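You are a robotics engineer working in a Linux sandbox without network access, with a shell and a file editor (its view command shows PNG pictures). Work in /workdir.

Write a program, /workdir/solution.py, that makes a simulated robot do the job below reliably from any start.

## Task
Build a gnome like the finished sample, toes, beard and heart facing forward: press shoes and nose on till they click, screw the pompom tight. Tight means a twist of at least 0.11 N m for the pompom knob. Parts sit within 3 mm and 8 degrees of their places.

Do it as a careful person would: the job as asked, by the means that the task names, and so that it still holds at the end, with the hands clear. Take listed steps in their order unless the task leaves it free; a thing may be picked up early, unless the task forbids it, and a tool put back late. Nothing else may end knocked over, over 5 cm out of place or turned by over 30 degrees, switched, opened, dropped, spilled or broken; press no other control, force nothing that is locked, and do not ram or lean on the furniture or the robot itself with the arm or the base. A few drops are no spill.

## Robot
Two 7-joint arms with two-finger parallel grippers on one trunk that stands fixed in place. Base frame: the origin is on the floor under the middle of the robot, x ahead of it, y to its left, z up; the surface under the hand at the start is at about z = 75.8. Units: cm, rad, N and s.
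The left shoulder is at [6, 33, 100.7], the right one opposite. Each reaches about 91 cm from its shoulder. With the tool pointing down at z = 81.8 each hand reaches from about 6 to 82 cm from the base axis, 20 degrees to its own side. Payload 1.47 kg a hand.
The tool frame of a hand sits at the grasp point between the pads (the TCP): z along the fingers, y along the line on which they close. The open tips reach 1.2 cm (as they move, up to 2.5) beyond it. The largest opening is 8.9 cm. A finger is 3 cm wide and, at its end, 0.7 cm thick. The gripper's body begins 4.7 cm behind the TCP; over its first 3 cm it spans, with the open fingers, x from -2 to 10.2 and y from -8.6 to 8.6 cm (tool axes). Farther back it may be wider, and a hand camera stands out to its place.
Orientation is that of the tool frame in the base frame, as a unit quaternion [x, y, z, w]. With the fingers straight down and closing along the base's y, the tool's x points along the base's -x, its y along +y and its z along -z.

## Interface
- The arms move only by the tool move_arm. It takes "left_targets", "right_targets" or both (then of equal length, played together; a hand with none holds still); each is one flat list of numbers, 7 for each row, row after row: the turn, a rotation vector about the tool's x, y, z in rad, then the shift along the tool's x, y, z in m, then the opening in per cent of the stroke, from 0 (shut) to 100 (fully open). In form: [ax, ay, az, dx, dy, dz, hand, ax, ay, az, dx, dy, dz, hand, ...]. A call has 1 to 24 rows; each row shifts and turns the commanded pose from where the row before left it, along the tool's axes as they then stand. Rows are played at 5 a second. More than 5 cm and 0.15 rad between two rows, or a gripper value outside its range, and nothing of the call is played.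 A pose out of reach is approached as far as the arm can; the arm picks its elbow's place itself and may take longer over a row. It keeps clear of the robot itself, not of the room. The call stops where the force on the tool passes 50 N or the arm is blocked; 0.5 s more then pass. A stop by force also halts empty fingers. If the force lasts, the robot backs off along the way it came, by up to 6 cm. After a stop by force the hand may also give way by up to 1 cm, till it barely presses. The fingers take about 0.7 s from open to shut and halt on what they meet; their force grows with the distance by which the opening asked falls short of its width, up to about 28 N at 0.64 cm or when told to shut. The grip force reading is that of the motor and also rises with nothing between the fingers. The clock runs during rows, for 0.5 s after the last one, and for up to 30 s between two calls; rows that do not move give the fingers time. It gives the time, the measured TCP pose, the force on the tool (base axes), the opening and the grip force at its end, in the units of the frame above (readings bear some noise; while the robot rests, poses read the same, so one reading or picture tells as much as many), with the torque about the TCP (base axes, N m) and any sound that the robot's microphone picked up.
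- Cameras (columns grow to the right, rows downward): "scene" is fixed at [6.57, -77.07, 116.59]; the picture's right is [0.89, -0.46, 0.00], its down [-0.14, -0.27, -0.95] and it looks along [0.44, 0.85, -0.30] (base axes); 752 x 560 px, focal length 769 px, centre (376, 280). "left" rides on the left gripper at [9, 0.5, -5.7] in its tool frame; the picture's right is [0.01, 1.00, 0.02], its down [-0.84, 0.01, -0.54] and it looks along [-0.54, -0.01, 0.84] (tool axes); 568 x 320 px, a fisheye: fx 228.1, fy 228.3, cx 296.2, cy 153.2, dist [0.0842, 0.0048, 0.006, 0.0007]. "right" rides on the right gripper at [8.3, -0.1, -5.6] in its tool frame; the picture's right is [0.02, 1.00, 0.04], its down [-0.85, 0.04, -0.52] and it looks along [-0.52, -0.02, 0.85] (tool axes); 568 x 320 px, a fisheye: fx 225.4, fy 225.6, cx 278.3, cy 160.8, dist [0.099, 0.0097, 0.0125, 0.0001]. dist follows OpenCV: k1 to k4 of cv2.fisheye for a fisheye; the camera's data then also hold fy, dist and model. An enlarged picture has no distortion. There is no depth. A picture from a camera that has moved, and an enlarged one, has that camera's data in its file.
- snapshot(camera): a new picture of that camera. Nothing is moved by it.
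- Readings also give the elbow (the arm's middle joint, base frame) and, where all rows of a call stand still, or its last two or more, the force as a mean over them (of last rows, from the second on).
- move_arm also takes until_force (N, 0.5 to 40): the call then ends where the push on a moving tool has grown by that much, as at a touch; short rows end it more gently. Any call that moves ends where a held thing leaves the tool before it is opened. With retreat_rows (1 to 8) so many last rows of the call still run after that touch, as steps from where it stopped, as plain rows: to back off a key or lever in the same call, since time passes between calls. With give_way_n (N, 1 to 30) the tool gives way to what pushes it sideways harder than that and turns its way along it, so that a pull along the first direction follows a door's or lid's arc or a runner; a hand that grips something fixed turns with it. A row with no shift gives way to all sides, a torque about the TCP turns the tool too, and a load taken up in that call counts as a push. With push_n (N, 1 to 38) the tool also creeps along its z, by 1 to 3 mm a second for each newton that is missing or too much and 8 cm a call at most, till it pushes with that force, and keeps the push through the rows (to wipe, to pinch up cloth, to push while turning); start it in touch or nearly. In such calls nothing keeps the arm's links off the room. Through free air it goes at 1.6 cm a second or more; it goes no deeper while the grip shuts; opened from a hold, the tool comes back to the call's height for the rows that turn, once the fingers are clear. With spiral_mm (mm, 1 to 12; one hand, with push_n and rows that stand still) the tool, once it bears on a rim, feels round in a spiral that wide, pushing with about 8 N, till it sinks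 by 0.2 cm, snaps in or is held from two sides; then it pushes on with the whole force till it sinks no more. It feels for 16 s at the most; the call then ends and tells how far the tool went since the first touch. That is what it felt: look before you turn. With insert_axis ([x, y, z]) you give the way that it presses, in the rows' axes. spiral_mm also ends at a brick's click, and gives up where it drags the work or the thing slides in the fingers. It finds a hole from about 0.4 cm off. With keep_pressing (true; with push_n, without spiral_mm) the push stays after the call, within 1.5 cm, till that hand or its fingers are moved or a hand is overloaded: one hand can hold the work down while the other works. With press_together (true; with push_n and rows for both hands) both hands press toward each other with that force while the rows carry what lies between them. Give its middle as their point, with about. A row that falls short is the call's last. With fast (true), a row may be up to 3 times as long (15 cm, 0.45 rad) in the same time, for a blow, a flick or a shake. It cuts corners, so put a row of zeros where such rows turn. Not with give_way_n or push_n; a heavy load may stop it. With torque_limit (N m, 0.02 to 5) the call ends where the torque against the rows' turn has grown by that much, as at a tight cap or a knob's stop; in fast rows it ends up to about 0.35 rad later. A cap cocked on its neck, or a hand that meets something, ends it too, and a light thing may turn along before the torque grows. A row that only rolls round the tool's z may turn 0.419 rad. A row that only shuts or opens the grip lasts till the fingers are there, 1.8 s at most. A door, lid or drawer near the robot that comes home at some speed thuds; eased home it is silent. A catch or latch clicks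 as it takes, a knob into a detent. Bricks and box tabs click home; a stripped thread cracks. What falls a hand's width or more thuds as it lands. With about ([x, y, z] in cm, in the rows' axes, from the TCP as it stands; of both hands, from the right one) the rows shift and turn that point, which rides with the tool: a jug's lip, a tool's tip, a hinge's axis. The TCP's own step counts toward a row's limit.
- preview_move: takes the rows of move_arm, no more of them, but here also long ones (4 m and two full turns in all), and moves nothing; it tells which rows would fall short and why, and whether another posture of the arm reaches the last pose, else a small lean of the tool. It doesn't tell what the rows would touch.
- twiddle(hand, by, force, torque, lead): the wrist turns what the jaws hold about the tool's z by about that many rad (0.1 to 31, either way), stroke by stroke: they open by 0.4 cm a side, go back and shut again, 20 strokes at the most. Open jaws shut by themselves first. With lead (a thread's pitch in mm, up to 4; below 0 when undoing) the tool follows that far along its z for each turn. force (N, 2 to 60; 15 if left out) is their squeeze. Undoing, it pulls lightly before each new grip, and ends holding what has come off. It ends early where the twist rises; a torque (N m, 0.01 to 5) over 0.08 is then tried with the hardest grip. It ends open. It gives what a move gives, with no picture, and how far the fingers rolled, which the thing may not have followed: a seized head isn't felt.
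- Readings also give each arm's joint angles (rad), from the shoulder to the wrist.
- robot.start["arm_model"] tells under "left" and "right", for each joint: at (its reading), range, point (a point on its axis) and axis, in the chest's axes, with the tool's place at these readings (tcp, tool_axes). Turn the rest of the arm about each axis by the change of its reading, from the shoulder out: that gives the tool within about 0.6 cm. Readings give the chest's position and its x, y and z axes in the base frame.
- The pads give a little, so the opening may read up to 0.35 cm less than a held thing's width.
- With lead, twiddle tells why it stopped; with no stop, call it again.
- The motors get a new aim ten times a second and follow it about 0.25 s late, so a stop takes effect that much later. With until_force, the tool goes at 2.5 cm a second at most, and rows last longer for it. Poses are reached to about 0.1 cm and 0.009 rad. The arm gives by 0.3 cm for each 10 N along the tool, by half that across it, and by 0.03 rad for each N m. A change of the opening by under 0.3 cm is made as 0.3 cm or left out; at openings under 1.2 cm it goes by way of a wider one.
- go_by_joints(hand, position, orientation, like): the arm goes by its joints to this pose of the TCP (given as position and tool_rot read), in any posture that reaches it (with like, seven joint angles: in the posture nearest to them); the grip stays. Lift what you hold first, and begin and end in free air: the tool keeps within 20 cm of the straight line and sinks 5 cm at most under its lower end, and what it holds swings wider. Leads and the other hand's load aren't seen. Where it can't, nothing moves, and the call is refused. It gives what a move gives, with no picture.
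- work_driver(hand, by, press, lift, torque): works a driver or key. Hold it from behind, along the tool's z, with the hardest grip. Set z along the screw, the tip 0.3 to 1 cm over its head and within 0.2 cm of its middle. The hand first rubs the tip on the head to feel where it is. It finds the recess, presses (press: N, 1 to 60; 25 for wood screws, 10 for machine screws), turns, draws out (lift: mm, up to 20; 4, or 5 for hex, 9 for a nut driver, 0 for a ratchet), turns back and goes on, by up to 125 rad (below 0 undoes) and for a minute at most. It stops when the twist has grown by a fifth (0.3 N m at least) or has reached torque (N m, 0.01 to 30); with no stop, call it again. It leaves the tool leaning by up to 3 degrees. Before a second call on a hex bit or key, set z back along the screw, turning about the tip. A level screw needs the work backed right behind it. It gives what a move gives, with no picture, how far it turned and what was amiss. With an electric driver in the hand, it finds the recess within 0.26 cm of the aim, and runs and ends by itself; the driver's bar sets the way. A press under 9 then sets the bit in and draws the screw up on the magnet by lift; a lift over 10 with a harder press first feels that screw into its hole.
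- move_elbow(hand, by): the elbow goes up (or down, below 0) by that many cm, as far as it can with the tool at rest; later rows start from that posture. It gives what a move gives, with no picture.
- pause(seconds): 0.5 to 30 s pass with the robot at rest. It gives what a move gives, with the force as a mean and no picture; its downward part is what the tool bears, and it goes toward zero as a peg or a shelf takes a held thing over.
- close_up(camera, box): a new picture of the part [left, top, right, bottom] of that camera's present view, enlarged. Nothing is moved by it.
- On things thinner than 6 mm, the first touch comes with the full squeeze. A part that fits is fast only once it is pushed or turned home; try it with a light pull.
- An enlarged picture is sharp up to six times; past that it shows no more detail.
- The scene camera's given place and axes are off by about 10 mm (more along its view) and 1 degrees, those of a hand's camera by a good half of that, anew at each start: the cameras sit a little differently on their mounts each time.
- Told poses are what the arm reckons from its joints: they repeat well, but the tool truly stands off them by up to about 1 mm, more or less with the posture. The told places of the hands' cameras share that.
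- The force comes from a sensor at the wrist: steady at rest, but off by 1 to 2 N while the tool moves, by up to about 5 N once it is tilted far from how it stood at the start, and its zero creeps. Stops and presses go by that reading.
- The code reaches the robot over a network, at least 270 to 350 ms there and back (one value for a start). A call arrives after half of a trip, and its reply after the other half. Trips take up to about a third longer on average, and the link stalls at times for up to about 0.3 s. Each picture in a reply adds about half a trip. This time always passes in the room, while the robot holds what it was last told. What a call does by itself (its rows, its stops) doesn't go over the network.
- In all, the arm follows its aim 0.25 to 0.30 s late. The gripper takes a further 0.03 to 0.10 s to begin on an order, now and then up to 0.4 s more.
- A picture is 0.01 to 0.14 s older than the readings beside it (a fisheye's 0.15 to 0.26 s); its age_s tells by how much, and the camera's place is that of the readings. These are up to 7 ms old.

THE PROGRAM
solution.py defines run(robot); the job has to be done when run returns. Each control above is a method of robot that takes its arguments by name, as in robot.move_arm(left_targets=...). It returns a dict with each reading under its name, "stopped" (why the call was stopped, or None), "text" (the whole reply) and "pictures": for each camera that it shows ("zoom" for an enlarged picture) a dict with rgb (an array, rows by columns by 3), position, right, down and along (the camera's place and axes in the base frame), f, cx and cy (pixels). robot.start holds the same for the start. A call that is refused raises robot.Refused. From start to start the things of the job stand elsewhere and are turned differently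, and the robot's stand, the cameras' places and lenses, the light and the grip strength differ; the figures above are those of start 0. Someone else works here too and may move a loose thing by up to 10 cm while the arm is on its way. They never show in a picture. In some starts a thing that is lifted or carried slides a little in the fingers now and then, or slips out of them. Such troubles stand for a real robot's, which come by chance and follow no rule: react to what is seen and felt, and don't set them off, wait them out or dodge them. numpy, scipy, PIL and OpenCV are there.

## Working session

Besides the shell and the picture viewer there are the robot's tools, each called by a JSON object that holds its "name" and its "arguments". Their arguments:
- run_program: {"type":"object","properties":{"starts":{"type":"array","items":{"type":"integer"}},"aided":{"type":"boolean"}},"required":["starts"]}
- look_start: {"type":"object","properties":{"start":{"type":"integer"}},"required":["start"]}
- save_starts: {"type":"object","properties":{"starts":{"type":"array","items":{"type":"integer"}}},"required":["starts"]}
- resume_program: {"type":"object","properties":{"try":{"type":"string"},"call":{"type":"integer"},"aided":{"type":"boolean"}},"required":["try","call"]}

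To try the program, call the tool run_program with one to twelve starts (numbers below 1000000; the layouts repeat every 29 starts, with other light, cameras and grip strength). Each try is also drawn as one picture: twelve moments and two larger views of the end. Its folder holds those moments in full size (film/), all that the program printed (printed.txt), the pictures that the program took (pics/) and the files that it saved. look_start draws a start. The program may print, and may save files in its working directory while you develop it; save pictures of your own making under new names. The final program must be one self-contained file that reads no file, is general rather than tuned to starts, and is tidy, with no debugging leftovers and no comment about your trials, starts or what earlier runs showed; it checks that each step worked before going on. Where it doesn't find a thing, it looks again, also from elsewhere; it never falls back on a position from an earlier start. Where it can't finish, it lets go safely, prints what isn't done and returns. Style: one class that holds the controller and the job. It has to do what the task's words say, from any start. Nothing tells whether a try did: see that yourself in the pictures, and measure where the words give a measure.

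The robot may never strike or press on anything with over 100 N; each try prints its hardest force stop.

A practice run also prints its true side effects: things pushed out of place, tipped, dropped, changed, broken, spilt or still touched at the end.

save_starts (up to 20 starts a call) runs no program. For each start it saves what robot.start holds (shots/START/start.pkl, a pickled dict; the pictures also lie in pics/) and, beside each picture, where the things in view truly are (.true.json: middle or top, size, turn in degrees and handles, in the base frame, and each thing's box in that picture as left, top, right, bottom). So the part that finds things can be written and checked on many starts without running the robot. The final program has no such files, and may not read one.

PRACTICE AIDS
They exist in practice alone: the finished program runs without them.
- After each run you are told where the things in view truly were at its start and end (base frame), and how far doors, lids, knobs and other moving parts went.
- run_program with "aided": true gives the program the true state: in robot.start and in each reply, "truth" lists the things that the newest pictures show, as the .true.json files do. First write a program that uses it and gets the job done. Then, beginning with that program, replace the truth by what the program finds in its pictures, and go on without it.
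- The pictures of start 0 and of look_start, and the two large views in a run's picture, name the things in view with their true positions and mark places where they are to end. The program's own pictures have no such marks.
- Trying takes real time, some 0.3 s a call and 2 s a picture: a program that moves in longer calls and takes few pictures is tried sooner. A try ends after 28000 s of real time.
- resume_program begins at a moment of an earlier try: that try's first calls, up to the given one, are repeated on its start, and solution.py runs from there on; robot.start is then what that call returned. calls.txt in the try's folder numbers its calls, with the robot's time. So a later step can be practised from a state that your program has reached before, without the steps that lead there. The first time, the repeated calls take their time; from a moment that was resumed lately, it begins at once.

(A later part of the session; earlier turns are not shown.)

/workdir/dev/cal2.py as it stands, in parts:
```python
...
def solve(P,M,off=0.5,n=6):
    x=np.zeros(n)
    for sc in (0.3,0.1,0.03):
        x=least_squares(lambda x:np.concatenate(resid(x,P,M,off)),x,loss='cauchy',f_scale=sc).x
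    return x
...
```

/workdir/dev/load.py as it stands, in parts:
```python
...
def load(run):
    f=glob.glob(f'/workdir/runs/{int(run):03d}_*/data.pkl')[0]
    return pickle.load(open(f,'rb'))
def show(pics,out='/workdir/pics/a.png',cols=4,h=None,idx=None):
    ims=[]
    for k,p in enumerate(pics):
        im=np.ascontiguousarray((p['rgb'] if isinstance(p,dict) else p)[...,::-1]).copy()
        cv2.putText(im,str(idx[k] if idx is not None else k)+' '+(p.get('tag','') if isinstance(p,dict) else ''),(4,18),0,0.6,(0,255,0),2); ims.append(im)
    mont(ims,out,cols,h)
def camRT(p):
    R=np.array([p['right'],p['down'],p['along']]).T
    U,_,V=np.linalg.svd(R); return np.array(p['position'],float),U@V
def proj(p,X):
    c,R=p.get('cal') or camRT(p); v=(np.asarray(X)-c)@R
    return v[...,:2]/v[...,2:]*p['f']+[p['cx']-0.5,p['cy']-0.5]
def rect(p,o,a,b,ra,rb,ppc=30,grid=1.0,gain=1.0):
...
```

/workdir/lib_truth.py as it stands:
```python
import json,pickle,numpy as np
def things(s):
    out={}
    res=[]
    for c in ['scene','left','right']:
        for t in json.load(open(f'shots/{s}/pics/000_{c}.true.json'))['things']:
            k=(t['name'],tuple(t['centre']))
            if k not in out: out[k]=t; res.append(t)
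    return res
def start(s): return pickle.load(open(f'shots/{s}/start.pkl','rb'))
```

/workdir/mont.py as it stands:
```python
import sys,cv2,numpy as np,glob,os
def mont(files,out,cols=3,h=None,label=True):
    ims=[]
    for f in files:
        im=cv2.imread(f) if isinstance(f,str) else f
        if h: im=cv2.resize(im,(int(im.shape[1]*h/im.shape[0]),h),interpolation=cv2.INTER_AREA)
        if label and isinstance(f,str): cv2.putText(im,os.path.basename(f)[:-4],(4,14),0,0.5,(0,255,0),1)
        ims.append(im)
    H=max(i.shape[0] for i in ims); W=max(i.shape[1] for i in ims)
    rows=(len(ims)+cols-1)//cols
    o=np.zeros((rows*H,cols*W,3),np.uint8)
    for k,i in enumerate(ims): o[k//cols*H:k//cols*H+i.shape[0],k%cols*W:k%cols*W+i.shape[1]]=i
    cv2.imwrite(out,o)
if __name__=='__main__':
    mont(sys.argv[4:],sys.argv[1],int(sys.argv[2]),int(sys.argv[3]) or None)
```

View /workdir/pics/a.png

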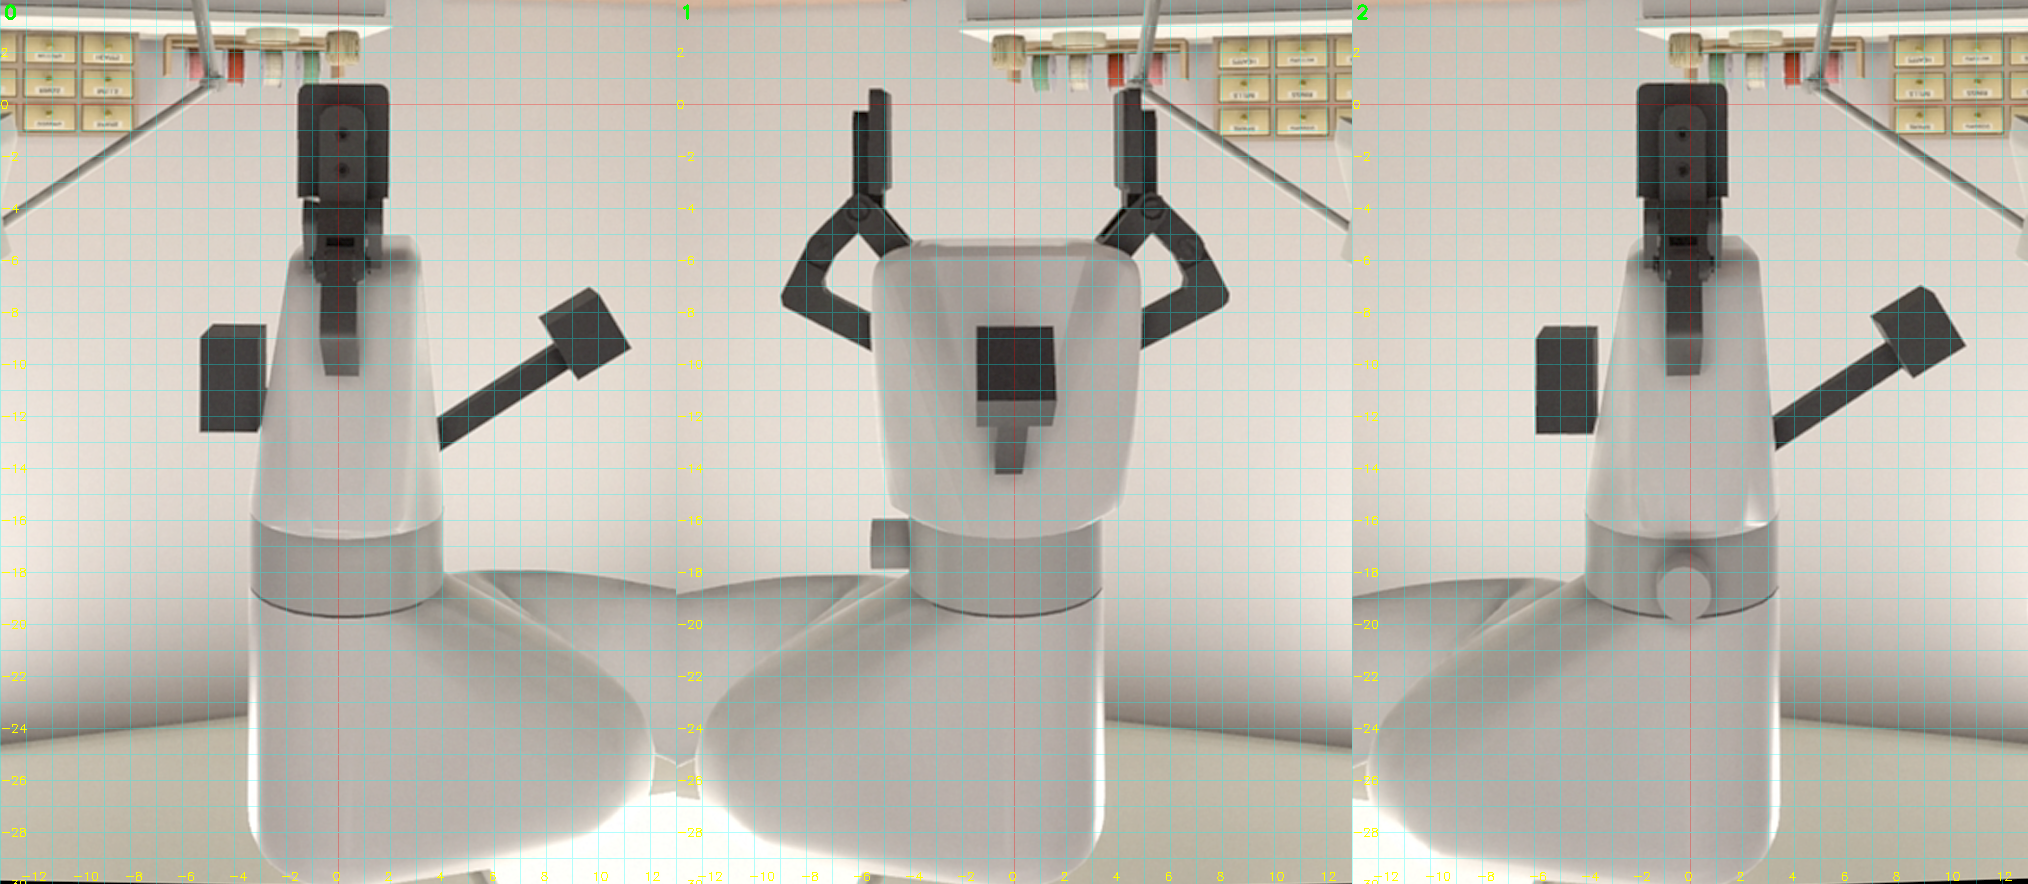

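View /workdir/pics/b.png

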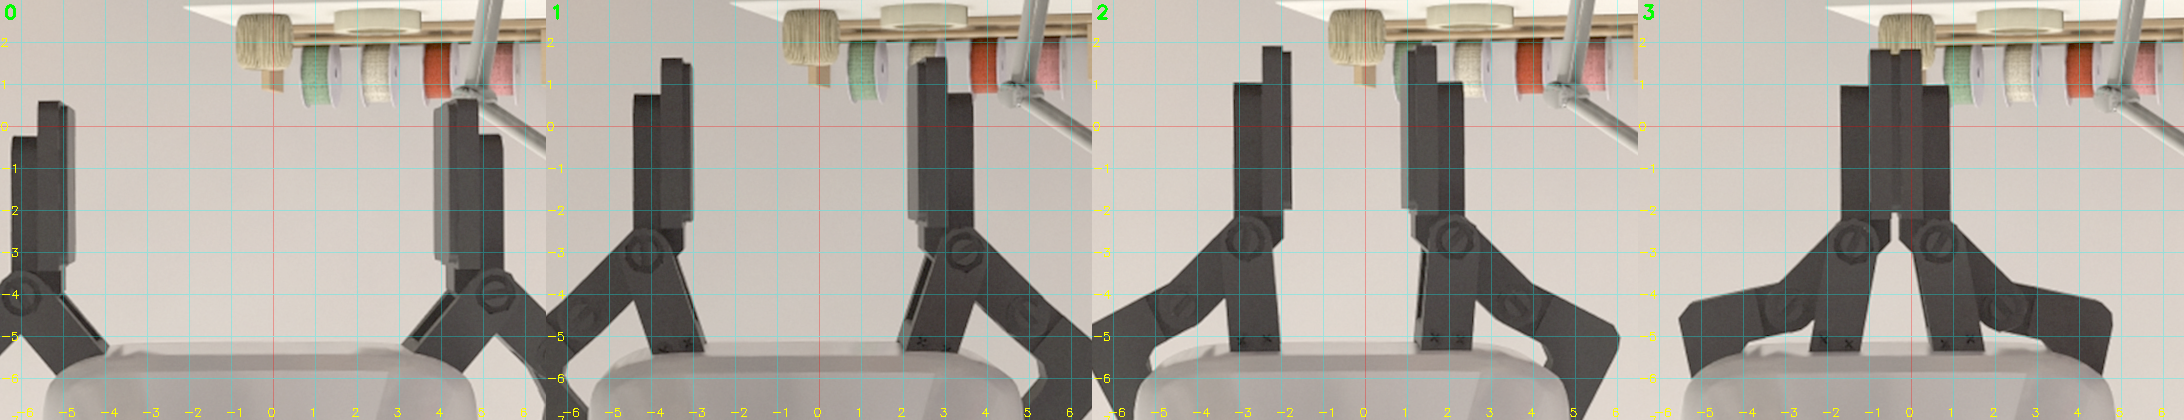

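```bash
cd /workdir
cat > dev/core.py <<'E'
import numpy as np, pickle, cv2, time, os
from collections import namedtuple
from scipy.spatial.transform import Rotation
from scipy.optimize import least_squares
from scipy.sparse import coo_matrix
from scipy.sparse.csgraph import connected_components
np.set_printoptions(suppress=True,linewidth=200,precision=3)
HANDS = ("left", "right")
UP = np.array([0.0, 0.0, 1.0])
rad = np.radians

def unit(v):
    v = np.asarray(v, float)
    return v / np.maximum(np.linalg.norm(v, axis=-1, keepdims=True), 1e-12)

def turn(vector):
    return Rotation.from_rotvec(vector).as_matrix()

def turn_of(matrix):
    return Rotation.from_matrix(matrix).as_rotvec()

def frame(position=(0, 0, 0), rotation=np.eye(3)):
    pose = np.eye(4)
    pose[:3, :3], pose[:3, 3] = rotation, position
    return pose

def shifted(pose, shift):
    return frame(shift) @ pose

def carry(pose, points):
    return np.asarray(points, float) @ pose[:3, :3].T + pose[:3, 3]

inverse = np.linalg.inv

def yawed(degrees):
    return turn([0, 0, rad(degrees)])

def pointing(heading, tilt=0.0, roll=0.0):
    return yawed(heading) @ turn([rad(roll), 0, 0]) @ turn([0, -rad(tilt), 0]) @ np.diag([-1.0, 1.0, -1.0])

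def cross(a, b):
    return a[..., [1, 2, 0]] * b[..., [2, 0, 1]] - a[..., [2, 0, 1]] * b[..., [1, 2, 0]]

Arm = namedtuple("Arm", "at low high points axes tool side")

def read_arm(start, hand):
    model, chest = start["arm_model"][hand], np.array(start["chest position"])
    limits = np.array(model["range"])
    axes = Rotation.from_matrix(np.array(model["tool_axes"]).T).as_matrix()
    return Arm(np.array(model["at"]), limits[:, 0], limits[:, 1], model["point"] + chest, unit(model["axis"]),
               frame(model["tcp"] + chest, axes), 1 if hand == "left" else -1)

def forward(arm, joints):
    joints = np.atleast_2d(joints)
    count = len(joints)
    rotation, shift = np.tile(np.eye(3), (count, 1, 1)), np.zeros((count, 3))
    points, axes = np.empty((count, 7, 3)), np.empty((count, 7, 3))
    for j in range(7):
        points[:, j], axes[:, j] = rotation @ arm.points[j] + shift, rotation @ arm.axes[j]
        skew, angle = np.cross(np.eye(3), arm.axes[j]), (joints[:, j] - arm.at[j])[:, None, None]
        rotation = rotation @ (np.eye(3) + np.sin(angle) * skew + (1 - np.cos(angle)) * (skew @ skew))
        shift = points[:, j] - rotation @ arm.points[j]
    tool = np.tile(np.eye(4), (count, 1, 1))
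    tool[:, :3, :3], tool[:, :3, 3] = rotation @ arm.tool[:3, :3], rotation @ arm.tool[:3, 3] + shift
    return tool, points, axes

def solve_joints(arm, goals, joints, steps=30, relax=0.0):
    joints = np.array(joints, float)
    for step in range(steps + 1):
        tool, points, axes = forward(arm, joints)
        error = np.hstack([(goals[:, :3, 3] - tool[:, :3, 3]) / 30,
                           turn_of(goals[:, :3, :3] @ tool[:, :3, :3].transpose(0, 2, 1))])
        miss = np.linalg.norm(error, axis=1)
        if step == steps:
            return joints, miss < 0.002
        jacobian = np.concatenate([cross(axes, tool[:, None, :3, 3] - points) / 30, axes], 2).transpose(0, 2, 1)
        drift = np.zeros_like(joints)
        if step < steps - 6:
            drift = relax * (np.maximum(arm.low + 0.5 - joints, 0) - np.maximum(joints - arm.high + 0.5, 0))
            drift[:, 2] -= 0.5 * relax * joints[:, 2]
            drift[:, 4] -= 0.1 * relax * joints[:, 4]
        gram = jacobian @ jacobian.transpose(0, 2, 1) + (0.0005 + 0.05 * miss)[:, None, None] * np.eye(6)
        wanted = error[..., None] - jacobian @ drift[..., None]
        change = drift + (jacobian.transpose(0, 2, 1) @ np.linalg.solve(gram, wanted))[..., 0]
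        change /= np.maximum(np.abs(change).max(1, keepdims=True) / 0.5, 1)
        joints = np.clip(joints + change, arm.low + 0.02, arm.high - 0.02)

def posture_for(arm, goals):
    """Elbow-up joint angles for each tool pose."""
    wrist = goals[:, :3, 3] - 24.7 * goals[:, :3, 2] - arm.points[0]
    joints = np.tile([0.0, 0.0, 0.0, 1.7, 0.0, 1.2, 0.0], (len(goals), 1))
    joints[:, 0] = np.arctan2(wrist[:, 1], wrist[:, 0]) * arm.axes[0, 2] + HOME_OFFSET
    free = arm._replace(low=np.r_[arm.low[:6], -99], high=np.r_[arm.high[:6], 99])
    tool = forward(arm, joints)[0]
    twist = tool[:, :3, :3].transpose(0, 2, 1) @ goals[:, :3, :3]
    joints[:, 6] = -arm.side * np.arctan2(twist[:, 1, 0] - twist[:, 0, 1], twist[:, 0, 0] + twist[:, 1, 1])
    joints = solve_joints(free, goals, joints, 16, 0.5)[0]
    joints[:, 6] = (joints[:, 6] + np.pi) % (2 * np.pi) - np.pi
    return solve_joints(arm, goals, joints, 20, 0.5)
HOME_OFFSET=0

View = namedtuple("View", "rgb pose f centre")

def project(view, points):
    local = (np.asarray(points, float) - view.pose[:3, 3]) @ view.pose[:3, :3]
    return local[..., :2] / np.maximum(local[..., 2:], 1e-3) * view.f + view.centre

def rays(view, pixels):
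    flat = (np.asarray(pixels, float) - view.centre) / view.f
    return unit(np.concatenate([flat, np.ones(flat.shape[:-1] + (1,))], -1) @ view.pose[:3, :3].T)

def told_pose(picture):
    axes = np.array([picture["right"], picture["down"], picture["along"]]).T
    return frame(picture["position"], Rotation.from_matrix(axes).as_matrix())

def nudge(values):
    return frame(values[3:6], turn(values[:3]))

def meet(origins, directions, track, count):
    """The point nearest to each bundle of rays."""
    across = np.eye(3) - directions[:, :, None] * directions[:, None, :]
    lhs, rhs = np.tile(1e-9 * np.eye(3), (count, 1, 1)), np.zeros((count, 3, 1))
    np.add.at(lhs, track, across)
    np.add.at(rhs, track, across @ origins[..., None])
    return np.linalg.solve(lhs, rhs)[..., 0]

def feature_tracks(views, table):
    sift = cv2.SIFT_create(1200, contrastThreshold=0.02, enable_precise_upscale=True)
    found = []
    for view in views:
        keys, codes = sift.detectAndCompute(cv2.cvtColor(view.rgb, cv2.COLOR_RGB2GRAY), None)
        found.append((np.array([k.pt for k in keys]).reshape(-1, 2), codes))
    first = np.cumsum([0] + [len(pixels) for pixels, _ in found])
    owner = np.repeat(np.arange(len(views)), np.diff(first))
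    pixels = np.vstack([pixels for pixels, _ in found])
    sight = np.vstack([rays(view, pixels) for view, (pixels, _) in zip(views, found)])
    origin = np.array([view.pose[:3, 3] for view in views])[owner]
    reach = (table - origin[:, 2]) / np.minimum(sight[:, 2], -1e-3)
    ground = origin + reach[:, None] * sight
    links = []
    for i in range(len(views)):
        for j in range(i):
            if min(len(found[i][0]), len(found[j][0])) < 2:
                continue
            pairs = cv2.BFMatcher().knnMatch(found[i][1], found[j][1], k=2)
            links += [(first[i] + a.queryIdx, first[j] + a.trainIdx) for a, b in pairs if a.distance < 0.75 * b.distance]
    links = np.array(links).reshape(-1, 2)
    links = links[(np.linalg.norm(ground[links[:, 0]] - ground[links[:, 1]], axis=1) < 4) & (reach[links].max(1) < 90)]
    graph = coo_matrix((np.ones(len(links)), links.T), shape=(len(owner),) * 2)
    label = connected_components(graph, directed=False)[1]
    size = np.bincount(label)
    distinct = np.bincount(np.unique(label * len(views) + owner) // len(views))
    keep = ((size >= 2) & (size == distinct))[label]
    return owner[keep], pixels[keep], np.unique(label[keep], return_inverse=True)[1]

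def calibrate(views, table, verbose=False):
    owner, pixels, track = feature_tracks(views, table)
    count = track.max() + 1
    focal, centre = np.array([v.f for v in views])[owner], np.array([v.centre for v in views])[owner]
    local = unit(np.c_[(pixels - centre) / focal[:, None], np.ones(len(owner))])
    spread = np.r_[[0.01] * 3, [0.5] * 3, np.tile([0.0007] * 3 + [0.04] * 3, len(views))]
    def misses(x):
        change = (x * spread).reshape(-1, 6)
        poses = np.array([v.pose @ nudge(change[0]) @ nudge(c) for v, c in zip(views, change[1:])])[owner]
        sight = (poses[:, :3, :3] @ local[..., None])[..., 0]
        points = meet(poses[:, :3, 3], sight, track, count)
        return (unit(points[track] - poses[:, :3, 3]) - sight) * focal[:, None], points
    x = np.zeros(len(spread))
    for scale in (8, 4, 2, 1, 0.6, 0.5, 0.5):
        miss = misses(x)[0]
        worst = np.zeros(count)
        np.maximum.at(worst, track, np.linalg.norm(miss, axis=1))
        weight = (1 / (1 + (worst / scale) ** 2) / max(scale, 0.5))[track, None]
        slope = np.array([((misses(x + 1e-3 * e)[0] - miss) * weight).ravel() / 1e-3 for e in np.eye(len(x))])
        H=slope @ slope.T + np.eye(len(x))
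        x -= np.linalg.solve(H, slope @ (miss * weight).ravel() + x)
    if verbose: print('tracks',count,'good',(worst<1).sum(),np.bincount(owner[(worst<1)[track]]),'med',np.median(worst),'sd',np.sqrt(np.diag(np.linalg.inv(H)))[:6]*spread[:6]*[100,100,100,1,1,1],'x',x[:6]*spread[:6]*[100,100,100,1,1,1],'dev rms',np.sqrt(np.mean(x[6:]**2)))
    return nudge(x[:6] * spread[:6]), misses(x)[1][worst < 1]
E
cat > dev/t_kin.py <<'E'
from core import *
from load import load
import sys; sys.path.insert(0,'/workdir')
d=load(4); st=d['start']
for h in HANDS:
    arm=read_arm(st,h)
    q=np.array([r[h+'_joint angles'] for n,k,r in d['log']]); p=np.array([r[h+'_position'] for n,k,r in d['log']])
    print(h,np.abs(forward(arm,q)[0][:,:3,3]-p).max(0))
    T,P,A=forward(arm,np.zeros(7)); print(T[0],P[0],A[0])
E
cd dev; python3 t_kin.py
```

```text
left [0.038 0.05  0.044]
[[ -1.      0.     -0.     -4.088]
 [ -0.     -1.      0.     32.991]
 [ -0.      0.      1.    188.93 ]
 [  0.      0.      0.      1.   ]] [[  6.01   33.    100.69 ]
 [  6.01   33.    100.69 ]
 [  6.007  32.996 129.987]
 [ 11.252  32.999 129.994]
 [  3.504  33.001 164.248]
 [  3.504  33.001 164.248]
 [ -4.093  32.995 173.95 ]] [[ 0.  0. -1.]
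 [ 0.  1.  0.]
 [ 0.  0. -1.]
 [-0.  1.  0.]
 [ 0.  0. -1.]
 [-0.  1.  0.]
 [ 0. -0. -1.]]
right [0.046 0.085 0.054]
[[ -1.     -0.      0.     -4.091]
 [  0.     -1.     -0.    -32.995]
 [  0.     -0.      1.    188.918]
 [  0.      0.      0.      1.   ]] [[  6.01  -33.    100.69 ]
 [  6.01  -33.    100.69 ]
 [  6.01  -33.002 129.992]
 [ 11.263 -32.997 129.988]
 [  3.509 -33.003 164.24 ]
 [  3.509 -33.003 164.24 ]
 [ -4.091 -33.    173.948]] [[ 0.  0.  1.]
 [-0.  1.  0.]
 [ 0. -0.  1.]
 [-0.  1.  0.]
 [ 0. -0.  1.]
 [ 0.  1.  0.]
 [ 0. -0.  1.]]
```

```bash
cd /workdir; python3 - <<'E'
import re
s=open('dev/core.py').read()
a=s.index('def posture_for'); b=s.index('View = namedtuple')
s=s[:a]+'''def comfort(arm, joints):
    """How far a posture is from joint limits and from the stretched arm, in rad."""
    return np.minimum(np.minimum(joints - arm.low, arm.high - joints).min(-1), joints[..., 3] - 0.4)

def posture_for(arm, goals):
    """Elbow-up joint angles for each tool pose, and whether they reach it."""
    wrist = goals[:, :3, 3] - 24.7 * goals[:, :3, 2] - arm.points[0]
    joints = np.tile([0.0, 0.0, 0.0, 1.7, 0.0, 1.2, 0.0], (len(goals), 1))
    joints[:, 0] = -arm.side * np.arctan2(wrist[:, 1], wrist[:, 0])
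    twist = forward(arm, joints)[0][:, :3, :3].transpose(0, 2, 1) @ goals[:, :3, :3]
    joints[:, 6] = -arm.side * np.arctan2(twist[:, 1, 0] - twist[:, 0, 1], twist[:, 0, 0] + twist[:, 1, 1])
    endless = arm._replace(low=np.r_[arm.low[:6], -99], high=np.r_[arm.high[:6], 99])
    joints = solve_joints(endless, goals, joints, 14, 0.5)[0]
    joints[:, 6] = (joints[:, 6] + np.pi) % (2 * np.pi) - np.pi
    return solve_joints(arm, goals, joints, 22, 0.6)

def fingertip(opening):
    """How far the fingertips reach beyond the TCP at this opening."""
    return np.sqrt(5.5 ** 2 - (opening / 2 - 0.894) ** 2) - 3.0

def hand_boxes(opening):
    """The hand as rounded boxes in the tool frame: centre, half sizes, radius."""
    tip, y = fingertip(opening), opening / 2
    boxes = [(0, 0, -7, 1.4, 4.4, 1.5, 0.8), (0, 0, -10.5, 1.9, 4.2, 1.5, 1), (0, 0, -14, 1.7, 3, 1.5, 2),
             (-4.4, 0, -10, 1.25, 1.4, 2, 0), (9.2, 0, -8.2, 0.2, 0.4, 0.2, 1.6), (6, 0, -10.7, 2, 0.3, 1, 0.5)]
    for side in (-1, 1):
        boxes += [(0, side * (y + 0.33), tip - 1.9, 1.5, 0.33, 1.9, 0), (0, side * (y + 0.9), tip - 2.9, 0.85, 0.4, 2, 0),
                  (0, side * (y + 1), tip - 5.2, 0.7, 0.2, 0.6, 0.7), (0, side * (4.2 + 0.62 * y), -5.4 - 0.4 * y, 0.1, 0.8, 0.8, 0.8)]
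    return np.array(boxes)

def arm_balls(tool, points, axes, side):
    """The arm's links as balls (x, y, z, radius), the wrist's first."""
    flange = [tool[:, :3, 3] - back * tool[:, :3, 2] for back in (17.5, 21, 24.7, 27)]
    centres = flange + [(flange[2] + points[:, 5]) / 2] + [points[:, 5] + side * k * axes[:, 4] for k in range(0, 31, 5)]
    centres += [points[:, 3], (points[:, 3] + points[:, 1]) / 2, points[:, 1], points[:, 1] - 11 * UP, points[:, 1] - 22 * UP]
    radii = [4.6, 4.3, 4.3, 4.3, 5.5] + [6] * 7 + [8] * 5
    return np.concatenate([np.stack(centres, 1), np.tile(radii, (len(tool), 1))[..., None]], 2)

def ball_gap(first, second):
    """The least gap between each set of balls in `first` and the balls in `second`."""
    gap = np.linalg.norm(first[:, :, None, :3] - second[..., None, :, :3], axis=-1)
    return (gap - first[:, :, None, 3] - second[..., None, :, 3]).min((1, 2), initial=99)

def hand_gap(tool, opening, balls):
    """The least gap between the hand at each tool pose and the balls."""
    boxes = hand_boxes(opening).astype(np.float32)
    local = ((balls[..., :3] - tool[:, None, :3, 3]) @ tool[:, :3, :3]).astype(np.float32)
    gap = np.full(len(tool), 99.0)
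    for box in boxes:
        outside = np.maximum(np.abs(local - box[:3]) - box[3:6], 0)
        gap = np.minimum(gap, (np.sqrt((outside ** 2).sum(-1)) - box[6] - balls[..., 3]).min(1, initial=99))
    return gap

def hand_low(tool, opening):
    """The height of the hand's lowest point at each tool pose."""
    boxes = hand_boxes(opening)
    return (tool[:, 2, 3:] + tool[:, 2, :3] @ boxes[:, :3].T - np.abs(tool[:, 2, :3]) @ boxes[:, 3:6].T - boxes[:, 6]).min(1)

'''+s[b:]
s=s.replace("HOME_OFFSET=0\n","")
open('dev/core.py','w').write(s)
E
cat > dev/ctl.py <<'E'
FULL = 8.88
class Trouble(Exception):
    """A step did not go as planned."""

class Ctl:
    def __init__(self, robot):
        self.robot, self.state = robot, robot.start
        self.arm = {h: read_arm(robot.start, h) for h in HANDS}
        self.aim = {h: self.tool(h) for h in HANDS}
        self.opening = {h: FULL for h in HANDS}
        self.load = {h: np.zeros((0, 4)) for h in HANDS}
        self.lens = {h: robot.start["pictures"][h] for h in HANDS}
        self.mount = {h: inverse(self.tool(h)) @ told_pose(self.lens[h]) for h in HANDS}
        self.fix = {h: np.eye(4) for h in HANDS}
        self.table = 76.0
        self.ceiling = 101.0
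        self.things = {}
        self.log, self.pics = [], []

    def tool(self, hand):
        return frame(self.state[hand + "_position"], Rotation.from_quat(self.state[hand + "_tool_rot"]).as_matrix())

    def joints(self, hand):
        return np.array(self.state[hand + "_joint angles"])

    def call(self, control, **arguments):
        self.state = getattr(self.robot, control)(**arguments)
        self.log.append((control, arguments, {k: v for k, v in self.state.items() if k != 'pictures'}))
        return self.state

    def show(self, hand, tag=''):
        r=self.state
        extra=[l for l in r['text'].split('\n') if not l.startswith(('t:','left_','right_','chest','left joints','right joints'))]
        print(tag,'#%d'%(len(self.log)+len(self.pics)),r['t'],hand[0],np.array(r[hand+'_position']),'F',r[hand+'_contact_force'],'T',r[hand+'_ft_torque'],'w',r[hand+'_grip_width'],r[hand+'_grasp_force'],*extra)

    def resync(self, hand, slack=0.16):
        miss = inverse(self.aim[hand]) @ self.tool(hand)
        if np.linalg.norm(miss[:3, 3]) > slack or np.linalg.norm(turn_of(miss[:3, :3])) > 0.012:
            self.aim[hand] = self.tool(hand)

    def move(self, hand, goal, step=3.0, rest=1, opening=None, **options):
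        """A straight move of the tool; tells whether it was stopped."""
        if opening is not None:
            self.opening[hand] = min(opening, FULL)
        begin, grip = self.aim[hand], 100 * self.opening[hand] / FULL
        shift, twist = goal[:3, 3] - begin[:3, 3], turn_of(begin[:3, :3].T @ goal[:3, :3])
        count = int(np.ceil(max(np.linalg.norm(shift) / step, np.linalg.norm(twist) / 0.12, 1e-6)))
        rows = [[*twist / count, *(shift / count / 100) @ begin[:3, :3] @ turn(twist * k / count), grip] for k in range(count)]
        rows += [[0] * 6 + [grip]] * rest
        for first in range(0, len(rows), 24):
            targets = [float(value) for row in rows[first:first + 24] for value in row]
            if self.call("move_arm", **{hand + "_targets": targets}, **options)["stopped"]:
                self.aim[hand] = self.tool(hand)
                return True
        self.aim[hand] = goal
        self.resync(hand)
        return False

    def grip(self, hand, opening):
        self.move(hand, self.aim[hand], rest=0, opening=opening)
        return self.state[hand + "_grip_width"]

    def obstacles(self, without=()):
        return np.vstack([np.zeros((0, 4))] + [balls for name, balls in self.things.items() if name not in without])

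    def body_balls(self, hand, joints):
        tool, points, axes = forward(self.arm[hand], joints)
        local = np.vstack([[(0, 0, -1, 3.5), (0, 4, -6, 4.5), (0, -4, -6, 4.5), (0, 0, -12, 6), (9, 0, -8, 2.5),
                            (0, 3.5, -1, 3), (0, -3.5, -1, 3)], self.load[hand]])
        centres = local[:, :3] @ tool[:, :3, :3].transpose(0, 2, 1) + tool[:, None, :3, 3]
        own = np.concatenate([centres, np.tile(local[:, 3:], (len(tool), 1, 1))], 2)
        return tool, own, arm_balls(tool, points, axes, self.arm[hand].side)

    def clearance(self, hand, joints):
        tool, own, links = self.body_balls(hand, joints)
        other = HANDS[hand == "left"]
        neighbour = np.concatenate(self.body_balls(other, self.joints(other))[1:], 1)[0]
        balls = self.obstacles()
        rest = np.concatenate([own[:, 7:], links[:, :12]], 1)
        low = np.minimum(hand_low(tool, self.opening[hand]), (rest[..., 2] - rest[..., 3]).min(1))
        return np.min([hand_gap(tool, self.opening[hand], balls), ball_gap(rest, balls), low - self.ceiling,
                       ball_gap(np.concatenate([own, links], 1), neighbour), ball_gap(own, links[:, 12:])], 0)

    def route(self, hand, goal):
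        """Joint-space way points to the goal posture that keep clear of everything."""
        arm, here = self.arm[hand], self.joints(hand)
        ends = np.maximum(np.minimum(self.clearance(hand, np.array([here, goal])) - 0.2, 2.5), -9)
        def clear(way):
            path = np.vstack([np.linspace(a, b, 2 + int(np.abs((b - a) * LEVER).sum() / 2.5)) for a, b in zip(way, way[1:])])
            gone = np.cumsum(np.r_[0, np.abs(np.diff(path, axis=0) * LEVER).sum(1)])
            need = np.minimum(np.minimum(ends[0] + 0.05 * gone, ends[1] + 0.05 * (gone[-1] - gone)), 2.5)
            return bool((self.clearance(hand, path[::5]) >= need[::5]).all() and (self.clearance(hand, path) >= need).all())
        back = np.array([0, -1, 0, 0, 0, 0, 0])
        ways = [[here, goal]]
        for lift in (0.15, 0.3, 0.5):
            ways += [[here, (here + goal) / 2 + lift * back, goal], [here, here + lift * back, goal + lift * back, goal]]
        chance = np.random.default_rng(0)
        for _ in range(150):
            vias = [end + chance.uniform(0, 0.5) * back + chance.normal(0, 0.2, 7) for end in (here, goal)]
            ways.append([here, *np.clip(vias, arm.low + 0.1, arm.high - 0.1), goal])
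        for way in ways:
            if clear(way):
                return way
        raise Trouble("no clear way for the %s arm" % hand)

    def travel(self, hand, goal, posture=None):
        arm = self.arm[hand]
        if posture is None:
            (posture,), (reached,) = posture_for(arm, goal[None])
            if not reached:
                raise Trouble("out of the %s arm's reach" % hand)
        way = self.route(hand, posture)
        hops = [q for a, b in zip(way, way[1:]) for q in np.linspace(a, b, 2 + int(np.abs((b - a) * LEVER).sum() / 90))[1:]]
        poses = list(forward(arm, np.array(hops))[0][:-1]) + [goal]
        for pose, joints in zip(poses, hops):
            try:
                self.call("go_by_joints", hand=hand, position=pose[:3, 3].tolist(), like=joints.tolist(),
                          orientation=Rotation.from_matrix(pose[:3, :3]).as_quat().tolist())
            except self.robot.Refused as refusal:
                raise Trouble(str(refusal))
            self.aim[hand] = pose
            self.resync(hand)
            if np.abs(self.joints(hand)-joints).max()>0.1: print('posture differs',self.joints(hand),joints)
            if self.state["stopped"]:
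                raise Trouble(self.state["stopped"])

    def camera(self, hand):
        return self.tool(hand) @ self.mount[hand] @ self.fix[hand]

    def picture(self, hand, box, tag=''):
        reply = self.robot.close_up(camera=hand, box=[float(edge) for edge in box])
        shot = reply["pictures"]["zoom"]
        self.truth = reply.get('truth')
        view = View(shot["rgb"], told_pose(shot) @ self.fix[hand], shot["f"], np.array([shot["cx"], shot["cy"]]) - 0.5)
        self.pics.append(dict(view=tuple(view), tag=tag, hand=hand, tool={h:self.tool(h) for h in HANDS}, width={h:self.state[h+'_grip_width'] for h in HANDS}, told=told_pose(shot), t=self.state['t']))
        return view

    def look(self, hand, point, radius, tag=''):
        """An enlarged picture of the ball of that radius round the point."""
        lens, local = self.lens[hand], carry(inverse(self.camera(hand)), point)
        angle = np.arctan2(np.hypot(*local[:2]), local[2])
        bent = angle * np.polyval([*lens["dist"][::-1], 1], angle ** 2)
        middle = unit(local[:2]) * bent * lens["f"] + [lens["cx"], lens["cy"]]
        size = np.array(lens["rgb"].shape[1::-1])
        half = np.clip(lens["f"] * radius / np.linalg.norm(local), 30, 150)
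        middle = np.clip(middle, half, size - half)
        return self.picture(hand, [*middle - half, *middle + half], tag)

    def viewpoint(self, hand, position, heading, slant, roll=0):
        """The tool pose that puts its camera at the position, looking `slant` degrees from straight down."""
        rotation = pointing(heading, slant - 32, roll)
        return frame(position - rotation @ self.mount[hand][:3, 3], rotation)

    def park(self, hand):
        side = self.arm[hand].side
        self.travel(hand, frame([30, 44 * side, 112], pointing(-90 * side)))

    def survey(self):
        views = {}
        for hand in HANDS:
            self.park(hand)
        for hand in HANDS:
            side, views[hand] = self.arm[hand].side, []
            for x, y, z, heading, slant, roll in SURVEY:
                self.travel(hand, self.viewpoint(hand, np.array([x, side * y, z]), side * heading, slant, side * roll))
                lens = self.lens[hand]
                views[hand].append(self.picture(hand, [lens["cx"] - 140, lens["cy"] - 140, lens["cx"] + 140, lens["cy"] + 140], 'survey'))
            self.park(hand)
        clouds=[]
        for hand in HANDS:
            self.fix[hand], cloud = calibrate(views[hand], self.table, True)
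            h,e=np.histogram(cloud[:,2],np.arange(74,79,0.05)); k=e[h.argmax()]; print('mat z',np.median(cloud[abs(cloud[:,2]-k)<0.2,2]))
        return views

    def save(self):
        pickle.dump({'pics':self.pics,'log':self.log,'start':self.robot.start,'fix':self.fix,'mount':self.mount},open('data.pkl','wb'))

LEVER = np.array([55, 55, 35, 45, 25, 28, 12])
SURVEY = [(38, 36, 115, -45, 30, 0), (36, 12, 112, 35, 42, 0), (47, 2, 116, 100, 10, 10), (45, 12, 117, 165, 0, 0),
          (66, 10, 116, 180, 5, -15), (66, 34, 117, 200, 8, 15), (44, 38, 117, 190, 0, 0), (50, 28, 114, 265, 22, -10)]
E
cat > dev/t_kin.py <<'E'
exec(open('core.py').read()+open('ctl.py').read())
import sys; sys.path.insert(0,'/workdir')
from lib_truth import *
import os; os.chdir('/workdir')
class R: pass
ms=[]
for s in range(29):
    r=R(); r.start=start(s); c=Ctl(r); ms.append([c.mount[h][:3,3] for h in HANDS])
ms=np.array(ms); print(ms.min(0),ms.max(0),ms.mean(0))
for h in HANDS:
    side=c.arm[h].side
    G=np.array([c.viewpoint(h,np.array([x,side*y,z]),side*a,sl,side*ro) for x,y,z,a,sl,ro in SURVEY]+[frame([30, 44 * side, 112], pointing(-90 * side))])
    t=time.time(); q,ok=posture_for(c.arm[h],G); print(time.time()-t)
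    print(np.c_[q,ok,comfort(c.arm[h],q),hand_low(G,8.88),c.clearance(h,q)])
E
cd dev; python3 t_kin.py
```

```text
[[ 8.212 -0.738 -6.308]
 [ 8.4   -0.7   -6.36 ]] [[ 9.43   0.47  -5.625]
 [ 9.627  0.66  -5.17 ]] [[ 8.823 -0.138 -5.949]
 [ 8.989 -0.132 -6.033]]
0.013602256774902344
[[  0.096  -0.286   0.001   1.983  -0.022   1.472   2.455   1.      0.599 107.567   6.567]
 [  0.449  -0.307   0.009   2.063  -0.155   1.304  -2.038   1.      1.017 106.38    5.38 ]
 [  0.395  -0.156  -0.013   1.971   0.431   1.287  -1.094   1.      1.188 104.751   3.751]
 [  0.552  -0.677   0.04    2.538  -0.214   0.759   0.445   1.      0.621 105.339   4.339]
 [  0.523   0.111  -0.014   1.755  -0.517   1.022   0.664   1.      1.355 103.856   2.856]
 [  0.047  -0.103  -0.003   2.007   0.091   0.754   0.398   1.      1.153 105.294   4.294]
 [ -0.107  -0.955   0.008   2.687  -0.043   0.853   0.093   1.      0.472 105.339   4.339]
 [  0.366   0.055  -0.001   1.664  -0.121   1.637   1.839   1.      1.216 104.399   3.399]
 [ -0.43   -0.697   0.      2.198   0.      1.642   1.141   1.      0.961 110.796   9.796]]
0.012583017349243164
[[  0.102  -0.31    0.001   2.008  -0.022   1.471   2.462   1.      0.593 107.42    6.42 ]
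 [  0.464  -0.294   0.009   2.057  -0.157   1.3    -2.021   1.      1.033 106.157   5.157]
 [  0.393  -0.131  -0.011   1.948   0.432   1.284  -1.095   1.      1.211 104.636   3.636]
 [  0.531  -0.671   0.037   2.533  -0.201   0.752   0.415   1.      0.626 105.405   4.405]
 [  0.509   0.112  -0.014   1.75   -0.512   1.018   0.648   1.      1.35  104.048   3.048]
 [  0.032  -0.098  -0.003   2.005   0.102   0.752   0.376   1.      1.154 105.139   4.139]
 [ -0.131  -0.939   0.006   2.678  -0.028   0.845   0.061   1.      0.481 105.405   4.405]
 [  0.361   0.03   -0.001   1.694  -0.122   1.632   1.835   1.      1.22  104.418   3.418]
 [ -0.43   -0.698   0.      2.198  -0.      1.642   1.141   1.      0.961 110.796   9.796]]
```

```bash
cd /workdir; cat > dev/aid.py <<'E'
def column(xy,z0,z1,r,step=None):
    z=np.linspace(z0,z1,max(1,int(np.ceil((z1-z0)/(step or r*0.7)))+1))
    return np.c_[np.tile(xy,(len(z),1)),z,np.full(len(z),r)]
def truth_things(c,T):
    out={}
    for t in T:
        if 'size' not in t: continue
        n=t['name']; xy=np.array(t['centre'][:2]); z=t['foot_top_z'][0]; a=rad(t['yaw'])
        key={'log slice base':'base','gnome body':'body','gnome beard':'beard','gnome hat':'hat','heart pick':'heart','gnome shoe':'shoe','gnome nose':'nose','pompom knob':'pompom','finished sample gnome':'sample','drying stand':'stand','sample sign':'sign'}.get(n)
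        if key is None: continue
        if key=='shoe': key='shoe2' if 'shoe1' in out else 'shoe1'
        out[key]=t
        b={'base':column(xy,z,z+21,0.5),'body':column(xy,z+1,z+5,3),'beard':column(xy,z,z+5,3.5),'hat':np.vstack([column(xy,z+1,z+3,3),column(xy,z+5,z+8,1.7)]),'sample':np.vstack([column(xy,z,z+12,6.5),column(xy,z+14,z+21.5,2.5)]),'sign':column(xy,z,z,4.5)}.get(key)
        if b is not None: c.things[key]=b
    c.table=out['base']['foot_top_z'][0]; c.ceiling=c.table
    return out
E
cat > dev/e3.py <<'E'
def run(robot):
    c=Ctl(robot)
    try:
        c.survey()
        T=truth_things(c,robot.start['truth'])
        z=c.table
        def view(h,P,dist,az,el,r,tag):
            P=np.array(P,float); R=pointing(az,el-32); ax=R@c.mount[h][:3,2]
            try: c.travel(h,c.viewpoint(h,P-dist*ax,az,el))
            except Trouble as e: print(tag,e); return
            c.look(h,P,r,tag)
        def at(n,dz): return [*T[n]['centre'][:2],z+dz]
        view('right',at('base',1.8),38,180,2,8,'base')
        view('right',at('base',1.8),22,20,55,8,'base'); c.look('right',at('base',1.8)+np.array([-2.4,-3.2,0.5]),3,'pegs')
        view('right',at('base',20.5),17,20,88,2,'tip')
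        view('right',at('body',3.3),20,10,70,4.5,'body')
        view('right',at('hat',4.4),20,30,70,5.5,'hat')
        view('right',at('shoe1',1),18,180,2,2.5,'shoe')
        view('right',at('shoe1',1),18,0,65,2.5,'shoe')
        c.park('right')
        view('left',at('heart',1),24,180,2,7,'heart')
        view('left',at('beard',7),22,180,2,7,'beard')
        view('left',at('beard',7),20,0,78,5,'beard')
        view('left',at('sample',10),32,20,80,13,'sample')
        view('left',at('sample',2),26,20,50,8,'sample')
        c.park('left')
        # pick and show
        def pick(h,n,dz,w,az,off=(0,0)):
            P=np.array(at(n,dz)); P[:2]+=off
            g=frame(P+UP*fingertip(w),pointing(az)); keep=c.things.pop(n,None)
            c.grip(h,min(w+2,FULL)); c.travel(h,shifted(g,[0,0,10])); c.look(h,P,5,n+' hover')
            c.move(h,g); c.grip(h,0); c.show(h,n); c.move(h,shifted(g,[0,0,12])); c.show(h,'lifted')
            c.look(h,carry(c.tool(h),[0,0,2.5]),4,n+' own')
            return g,keep
        def present(h,n,r,zc):
            o=HANDS[h=='left']; sd=c.arm[h].side
            Q=np.array([42,4*sd,112.])
            for tilt,az2,el in ((90,0,90),(90,None,90)):
                g=frame(Q,pointing(-90*sd,88,0)@turn([0,0,np.pi]))
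                if az2 is None: 
                    c.park(o); g=frame(Q,pointing(0,0,0)@turn([0,0,np.pi]))
                c.travel(h,g); P=carry(g,[0,0,zc])
                view(o,P,19,90*sd,el,r,n+' shown')
            c.park(o)
        for h,n,dz,w,az,r,zc,off in (('right','shoe1',0.4,2.5,178+90,2.6,2,(0,0.6)),('right','nose',0.6,2.2,100,2,2,(0,0)),('left','pompom',0.9,3,150,2.3,2,(0,0)),('right','hat',6.8,2.6,120,6,4.5,(0,0)),('right','body',4.6,5.5,180,5,4,(0,0)),('left','beard',7.8,5.0,184,5,3.5,(1.0,0.07))):
            g,keep=pick(h,n,dz,w,az,off)
            try: present(h,n,r,zc)
            except Trouble as e: print(n,e)
            if n=='beard': view('right',at('beard',7),24,60,65,4,'post'); c.park('right')
            c.travel(h,shifted(g,[0,0,12])); c.move(h,shifted(g,[0,0,1.5])); c.move(h,shifted(g,[0,0,-0.1]),until_force=4); c.show(h,'down'); c.grip(h,min(w+2,FULL)); c.move(h,shifted(g,[0,0,12]))
            if keep is not None: c.things[n]=keep
            c.park(h)
    finally: c.save()
E
cat dev/core.py dev/ctl.py dev/aid.py dev/e3.py > solution.py
```

```text
(no output)
```

{"name": "run_program", "arguments": {"starts": [0], "aided": true}}

```text
start 0: the program ran to its end; ended at 473 s after 263 calls; force stops 0; side effects: none; picture: runs/006_start0/film.png
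truly, at the start (base frame, cm): log slice base middle [54.8, -3.2, 86.6], turned -36.0 degrees; gnome body middle [45.9, -26.7, 79.1], turned 22.0 degrees; gnome beard middle [51.1, 24.3, 81.8], turned -86.0 degrees; gnome hat middle [40.3, -18.7, 80.2], turned 97.0 degrees; heart pick middle [41.4, 16.9, 76.4], turned -32.0 degrees; gnome shoe middle [61.8, -27.5, 76.9], turned 178.0 degrees; gnome shoe middle [31.2, 25.2, 76.9], turned -10.0 degrees; gnome nose middle [43.1, 3.6, 76.8], turned -110.0 degrees; pompom knob middle [41.3, 25.4, 77.2], turned -176.0 degrees; finished sample gnome middle [43.0, 45.6, 87.3], turned -71.0 degrees; sample sign middle [31.3, 36.0, 77.8], turned -33.0 degrees; drying stand middle [50.7, 21.9, 79.9], turned -100.0 degrees; small wooden heart middle [67.5, 3.7, 76.7], turned 62.0 degrees; hot glue stick middle [63.7, 23.9, 76.7], turned 120.0 degrees; pliers middle [67.0, 35.5, 76.9], turned 137.0 degrees; round pin dish middle [68.7, 45.1, 77.0], turned 107.0 degrees
truly, at the end (base frame, cm): log slice base middle [54.8, -3.2, 86.6], turned -36.0 degrees; gnome body middle [45.8, -26.7, 79.1], turned 18.0 degrees; gnome beard middle [51.0, 24.4, 81.8], turned -91.0 degrees; gnome hat middle [40.2, -18.6, 80.2], turned 93.0 degrees; heart pick middle [41.4, 16.9, 76.4], turned -32.0 degrees; gnome shoe middle [61.8, -27.5, 76.9], turned -175.0 degrees; gnome shoe middle [31.2, 25.2, 76.9], turned -10.0 degrees; gnome nose middle [43.1, 3.6, 76.8], turned -110.0 degrees; pompom knob middle [41.3, 25.4, 77.2], turned -176.0 degrees; finished sample gnome middle [43.0, 45.6, 87.3], turned -71.0 degrees; sample sign middle [31.3, 36.0, 77.8], turned -33.0 degrees; heat tool switch middle [37.3, 74.6, 81.4], slid to 0.0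 (shut 0.0, open 1.3)
truly, parts that move: heat tool switch slides from 0 (shut) to 13 (open) mm: 0 at the start, 0 to 0 on the way, 0 at the end
-0.756] [ 0.447 -0.149 -0.029  2.04   0.808  1.472 -0.749]
down #106 190.5 r [ 61.84 -26.9   78.71] F [-0.2, 0.0, 2.3] T [0.0, 0.0, 0.01] w 2.44 28.1
nose #116 209.4 r [43.08  3.61 78.92] F [-0.4, -0.2, 0.3] T [0.02, -0.04, 0.0] w 2.16 28.1
lifted #117 211.2 r [43.06  3.59 90.96] F [-0.4, -0.2, 0.2] T [0.03, -0.04, -0.01] w 2.16 27.7
posture differs [ 0.517 -0.101 -0.15   2.269  1.07   1.264 -0.723] [ 0.391 -0.098 -0.028  2.268  1.08   1.273 -0.727]
down #136 246.5 r [43.13  3.64 78.84] F [-0.1, 0.2, 0.8] T [0.0, -0.03, 0.01] w 2.11 27.8
pompom #146 264.3 l [41.25 25.43 79.2 ] F [-0.5, -0.2, 0.2] T [0.01, -0.07, 0.0] w 2.93 28.2
lifted #147 266.2 l [41.3  25.34 91.2 ] F [-0.2, -0.4, 0.0] T [0.05, -0.03, 0.0] w 2.93 28.0
down #165 300.1 l [41.25 25.42 79.09] F [-0.2, -0.4, 0.2] T [0.05, -0.02, -0.01] w 2.93 28.0
hat #175 316.1 r [ 40.28 -18.69  85.05] F [-0.5, 0.2, 0.4] T [-0.04, -0.06, 0.01] w 2.76 27.7
lifted #176 317.9 r [ 40.29 -18.64  97.08] F [-0.5, 0.4, -0.1] T [-0.06, -0.06, 0.0] w 2.76 28.0
down #192 348.7 r [ 40.31 -18.73  85.81] F [-0.6, 0.3, 0.1] T [-0.05, -0.06, 0.0] w 2.37 28.1 stopped in row 1 (right hand): the force on the tool changed by as much as was asked; the commanded pose now lies on the row's line, as far along as the tool got
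body #202 365.4 r [ 45.91 -26.72  82.61] F [-0.5, 0.4, 0.4] T [-0.06, -0.05, 0.0] w 5.52 28.0
lifted #203 367.2 r [ 45.84 -26.69  94.58] F [-0.6, 0.2, -0.3] T [-0.04, -0.07, 0.0] w 5.52 28.2
down #221 398.4 r [ 45.9  -26.7   83.11] F [-0.7, -0.2, 1.1] T [-0.01, -0.01, 0.03] w 5.45 24.9 stopped in row 2 (right hand): the force on the tool changed by as much as was asked; the commanded pose now lies on the row's line, as far along as the tool got
posture differs [0.051 0.005 0.131 2.059 0.003 1.077 0.25 ] [ 0.185  0.008 -0.     2.057  0.     1.077  0.255]
beard #231 415.1 l [52.14 24.34 85.91] F [-0.3, -0.4, 0.1] T [0.04, -0.03, 0.0] w 5.6 28.1
lifted #232 416.9 l [52.11 24.34 97.89] F [-0.6, -0.2, 0.0] T [0.03, -0.09, 0.0] w 5.6 27.6
posture differs [-2.609 -0.965 -0.082  1.808  0.756  2.627 -0.422] [-0.532 -1.241 -0.119  1.998  0.075  1.798  1.042]
post it found no way there; nothing moved
posture differs [ 0.564 -0.075 -0.171  2.347  0.082  0.757  2.231] [ 0.407 -0.075 -0.017  2.348  0.097  0.761  2.221]
posture differs [ 0.391 -0.01  -0.204  2.021 -0.003  1.131  0.257] [ 0.185 -0.009 -0.     2.017  0.     1.133  0.255]
down #257 466.1 l [52.12 24.4  85.88] F [-0.7, 0.1, 2.9] T [0.02, 0.01, -0.01] w 5.56 27.4
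```

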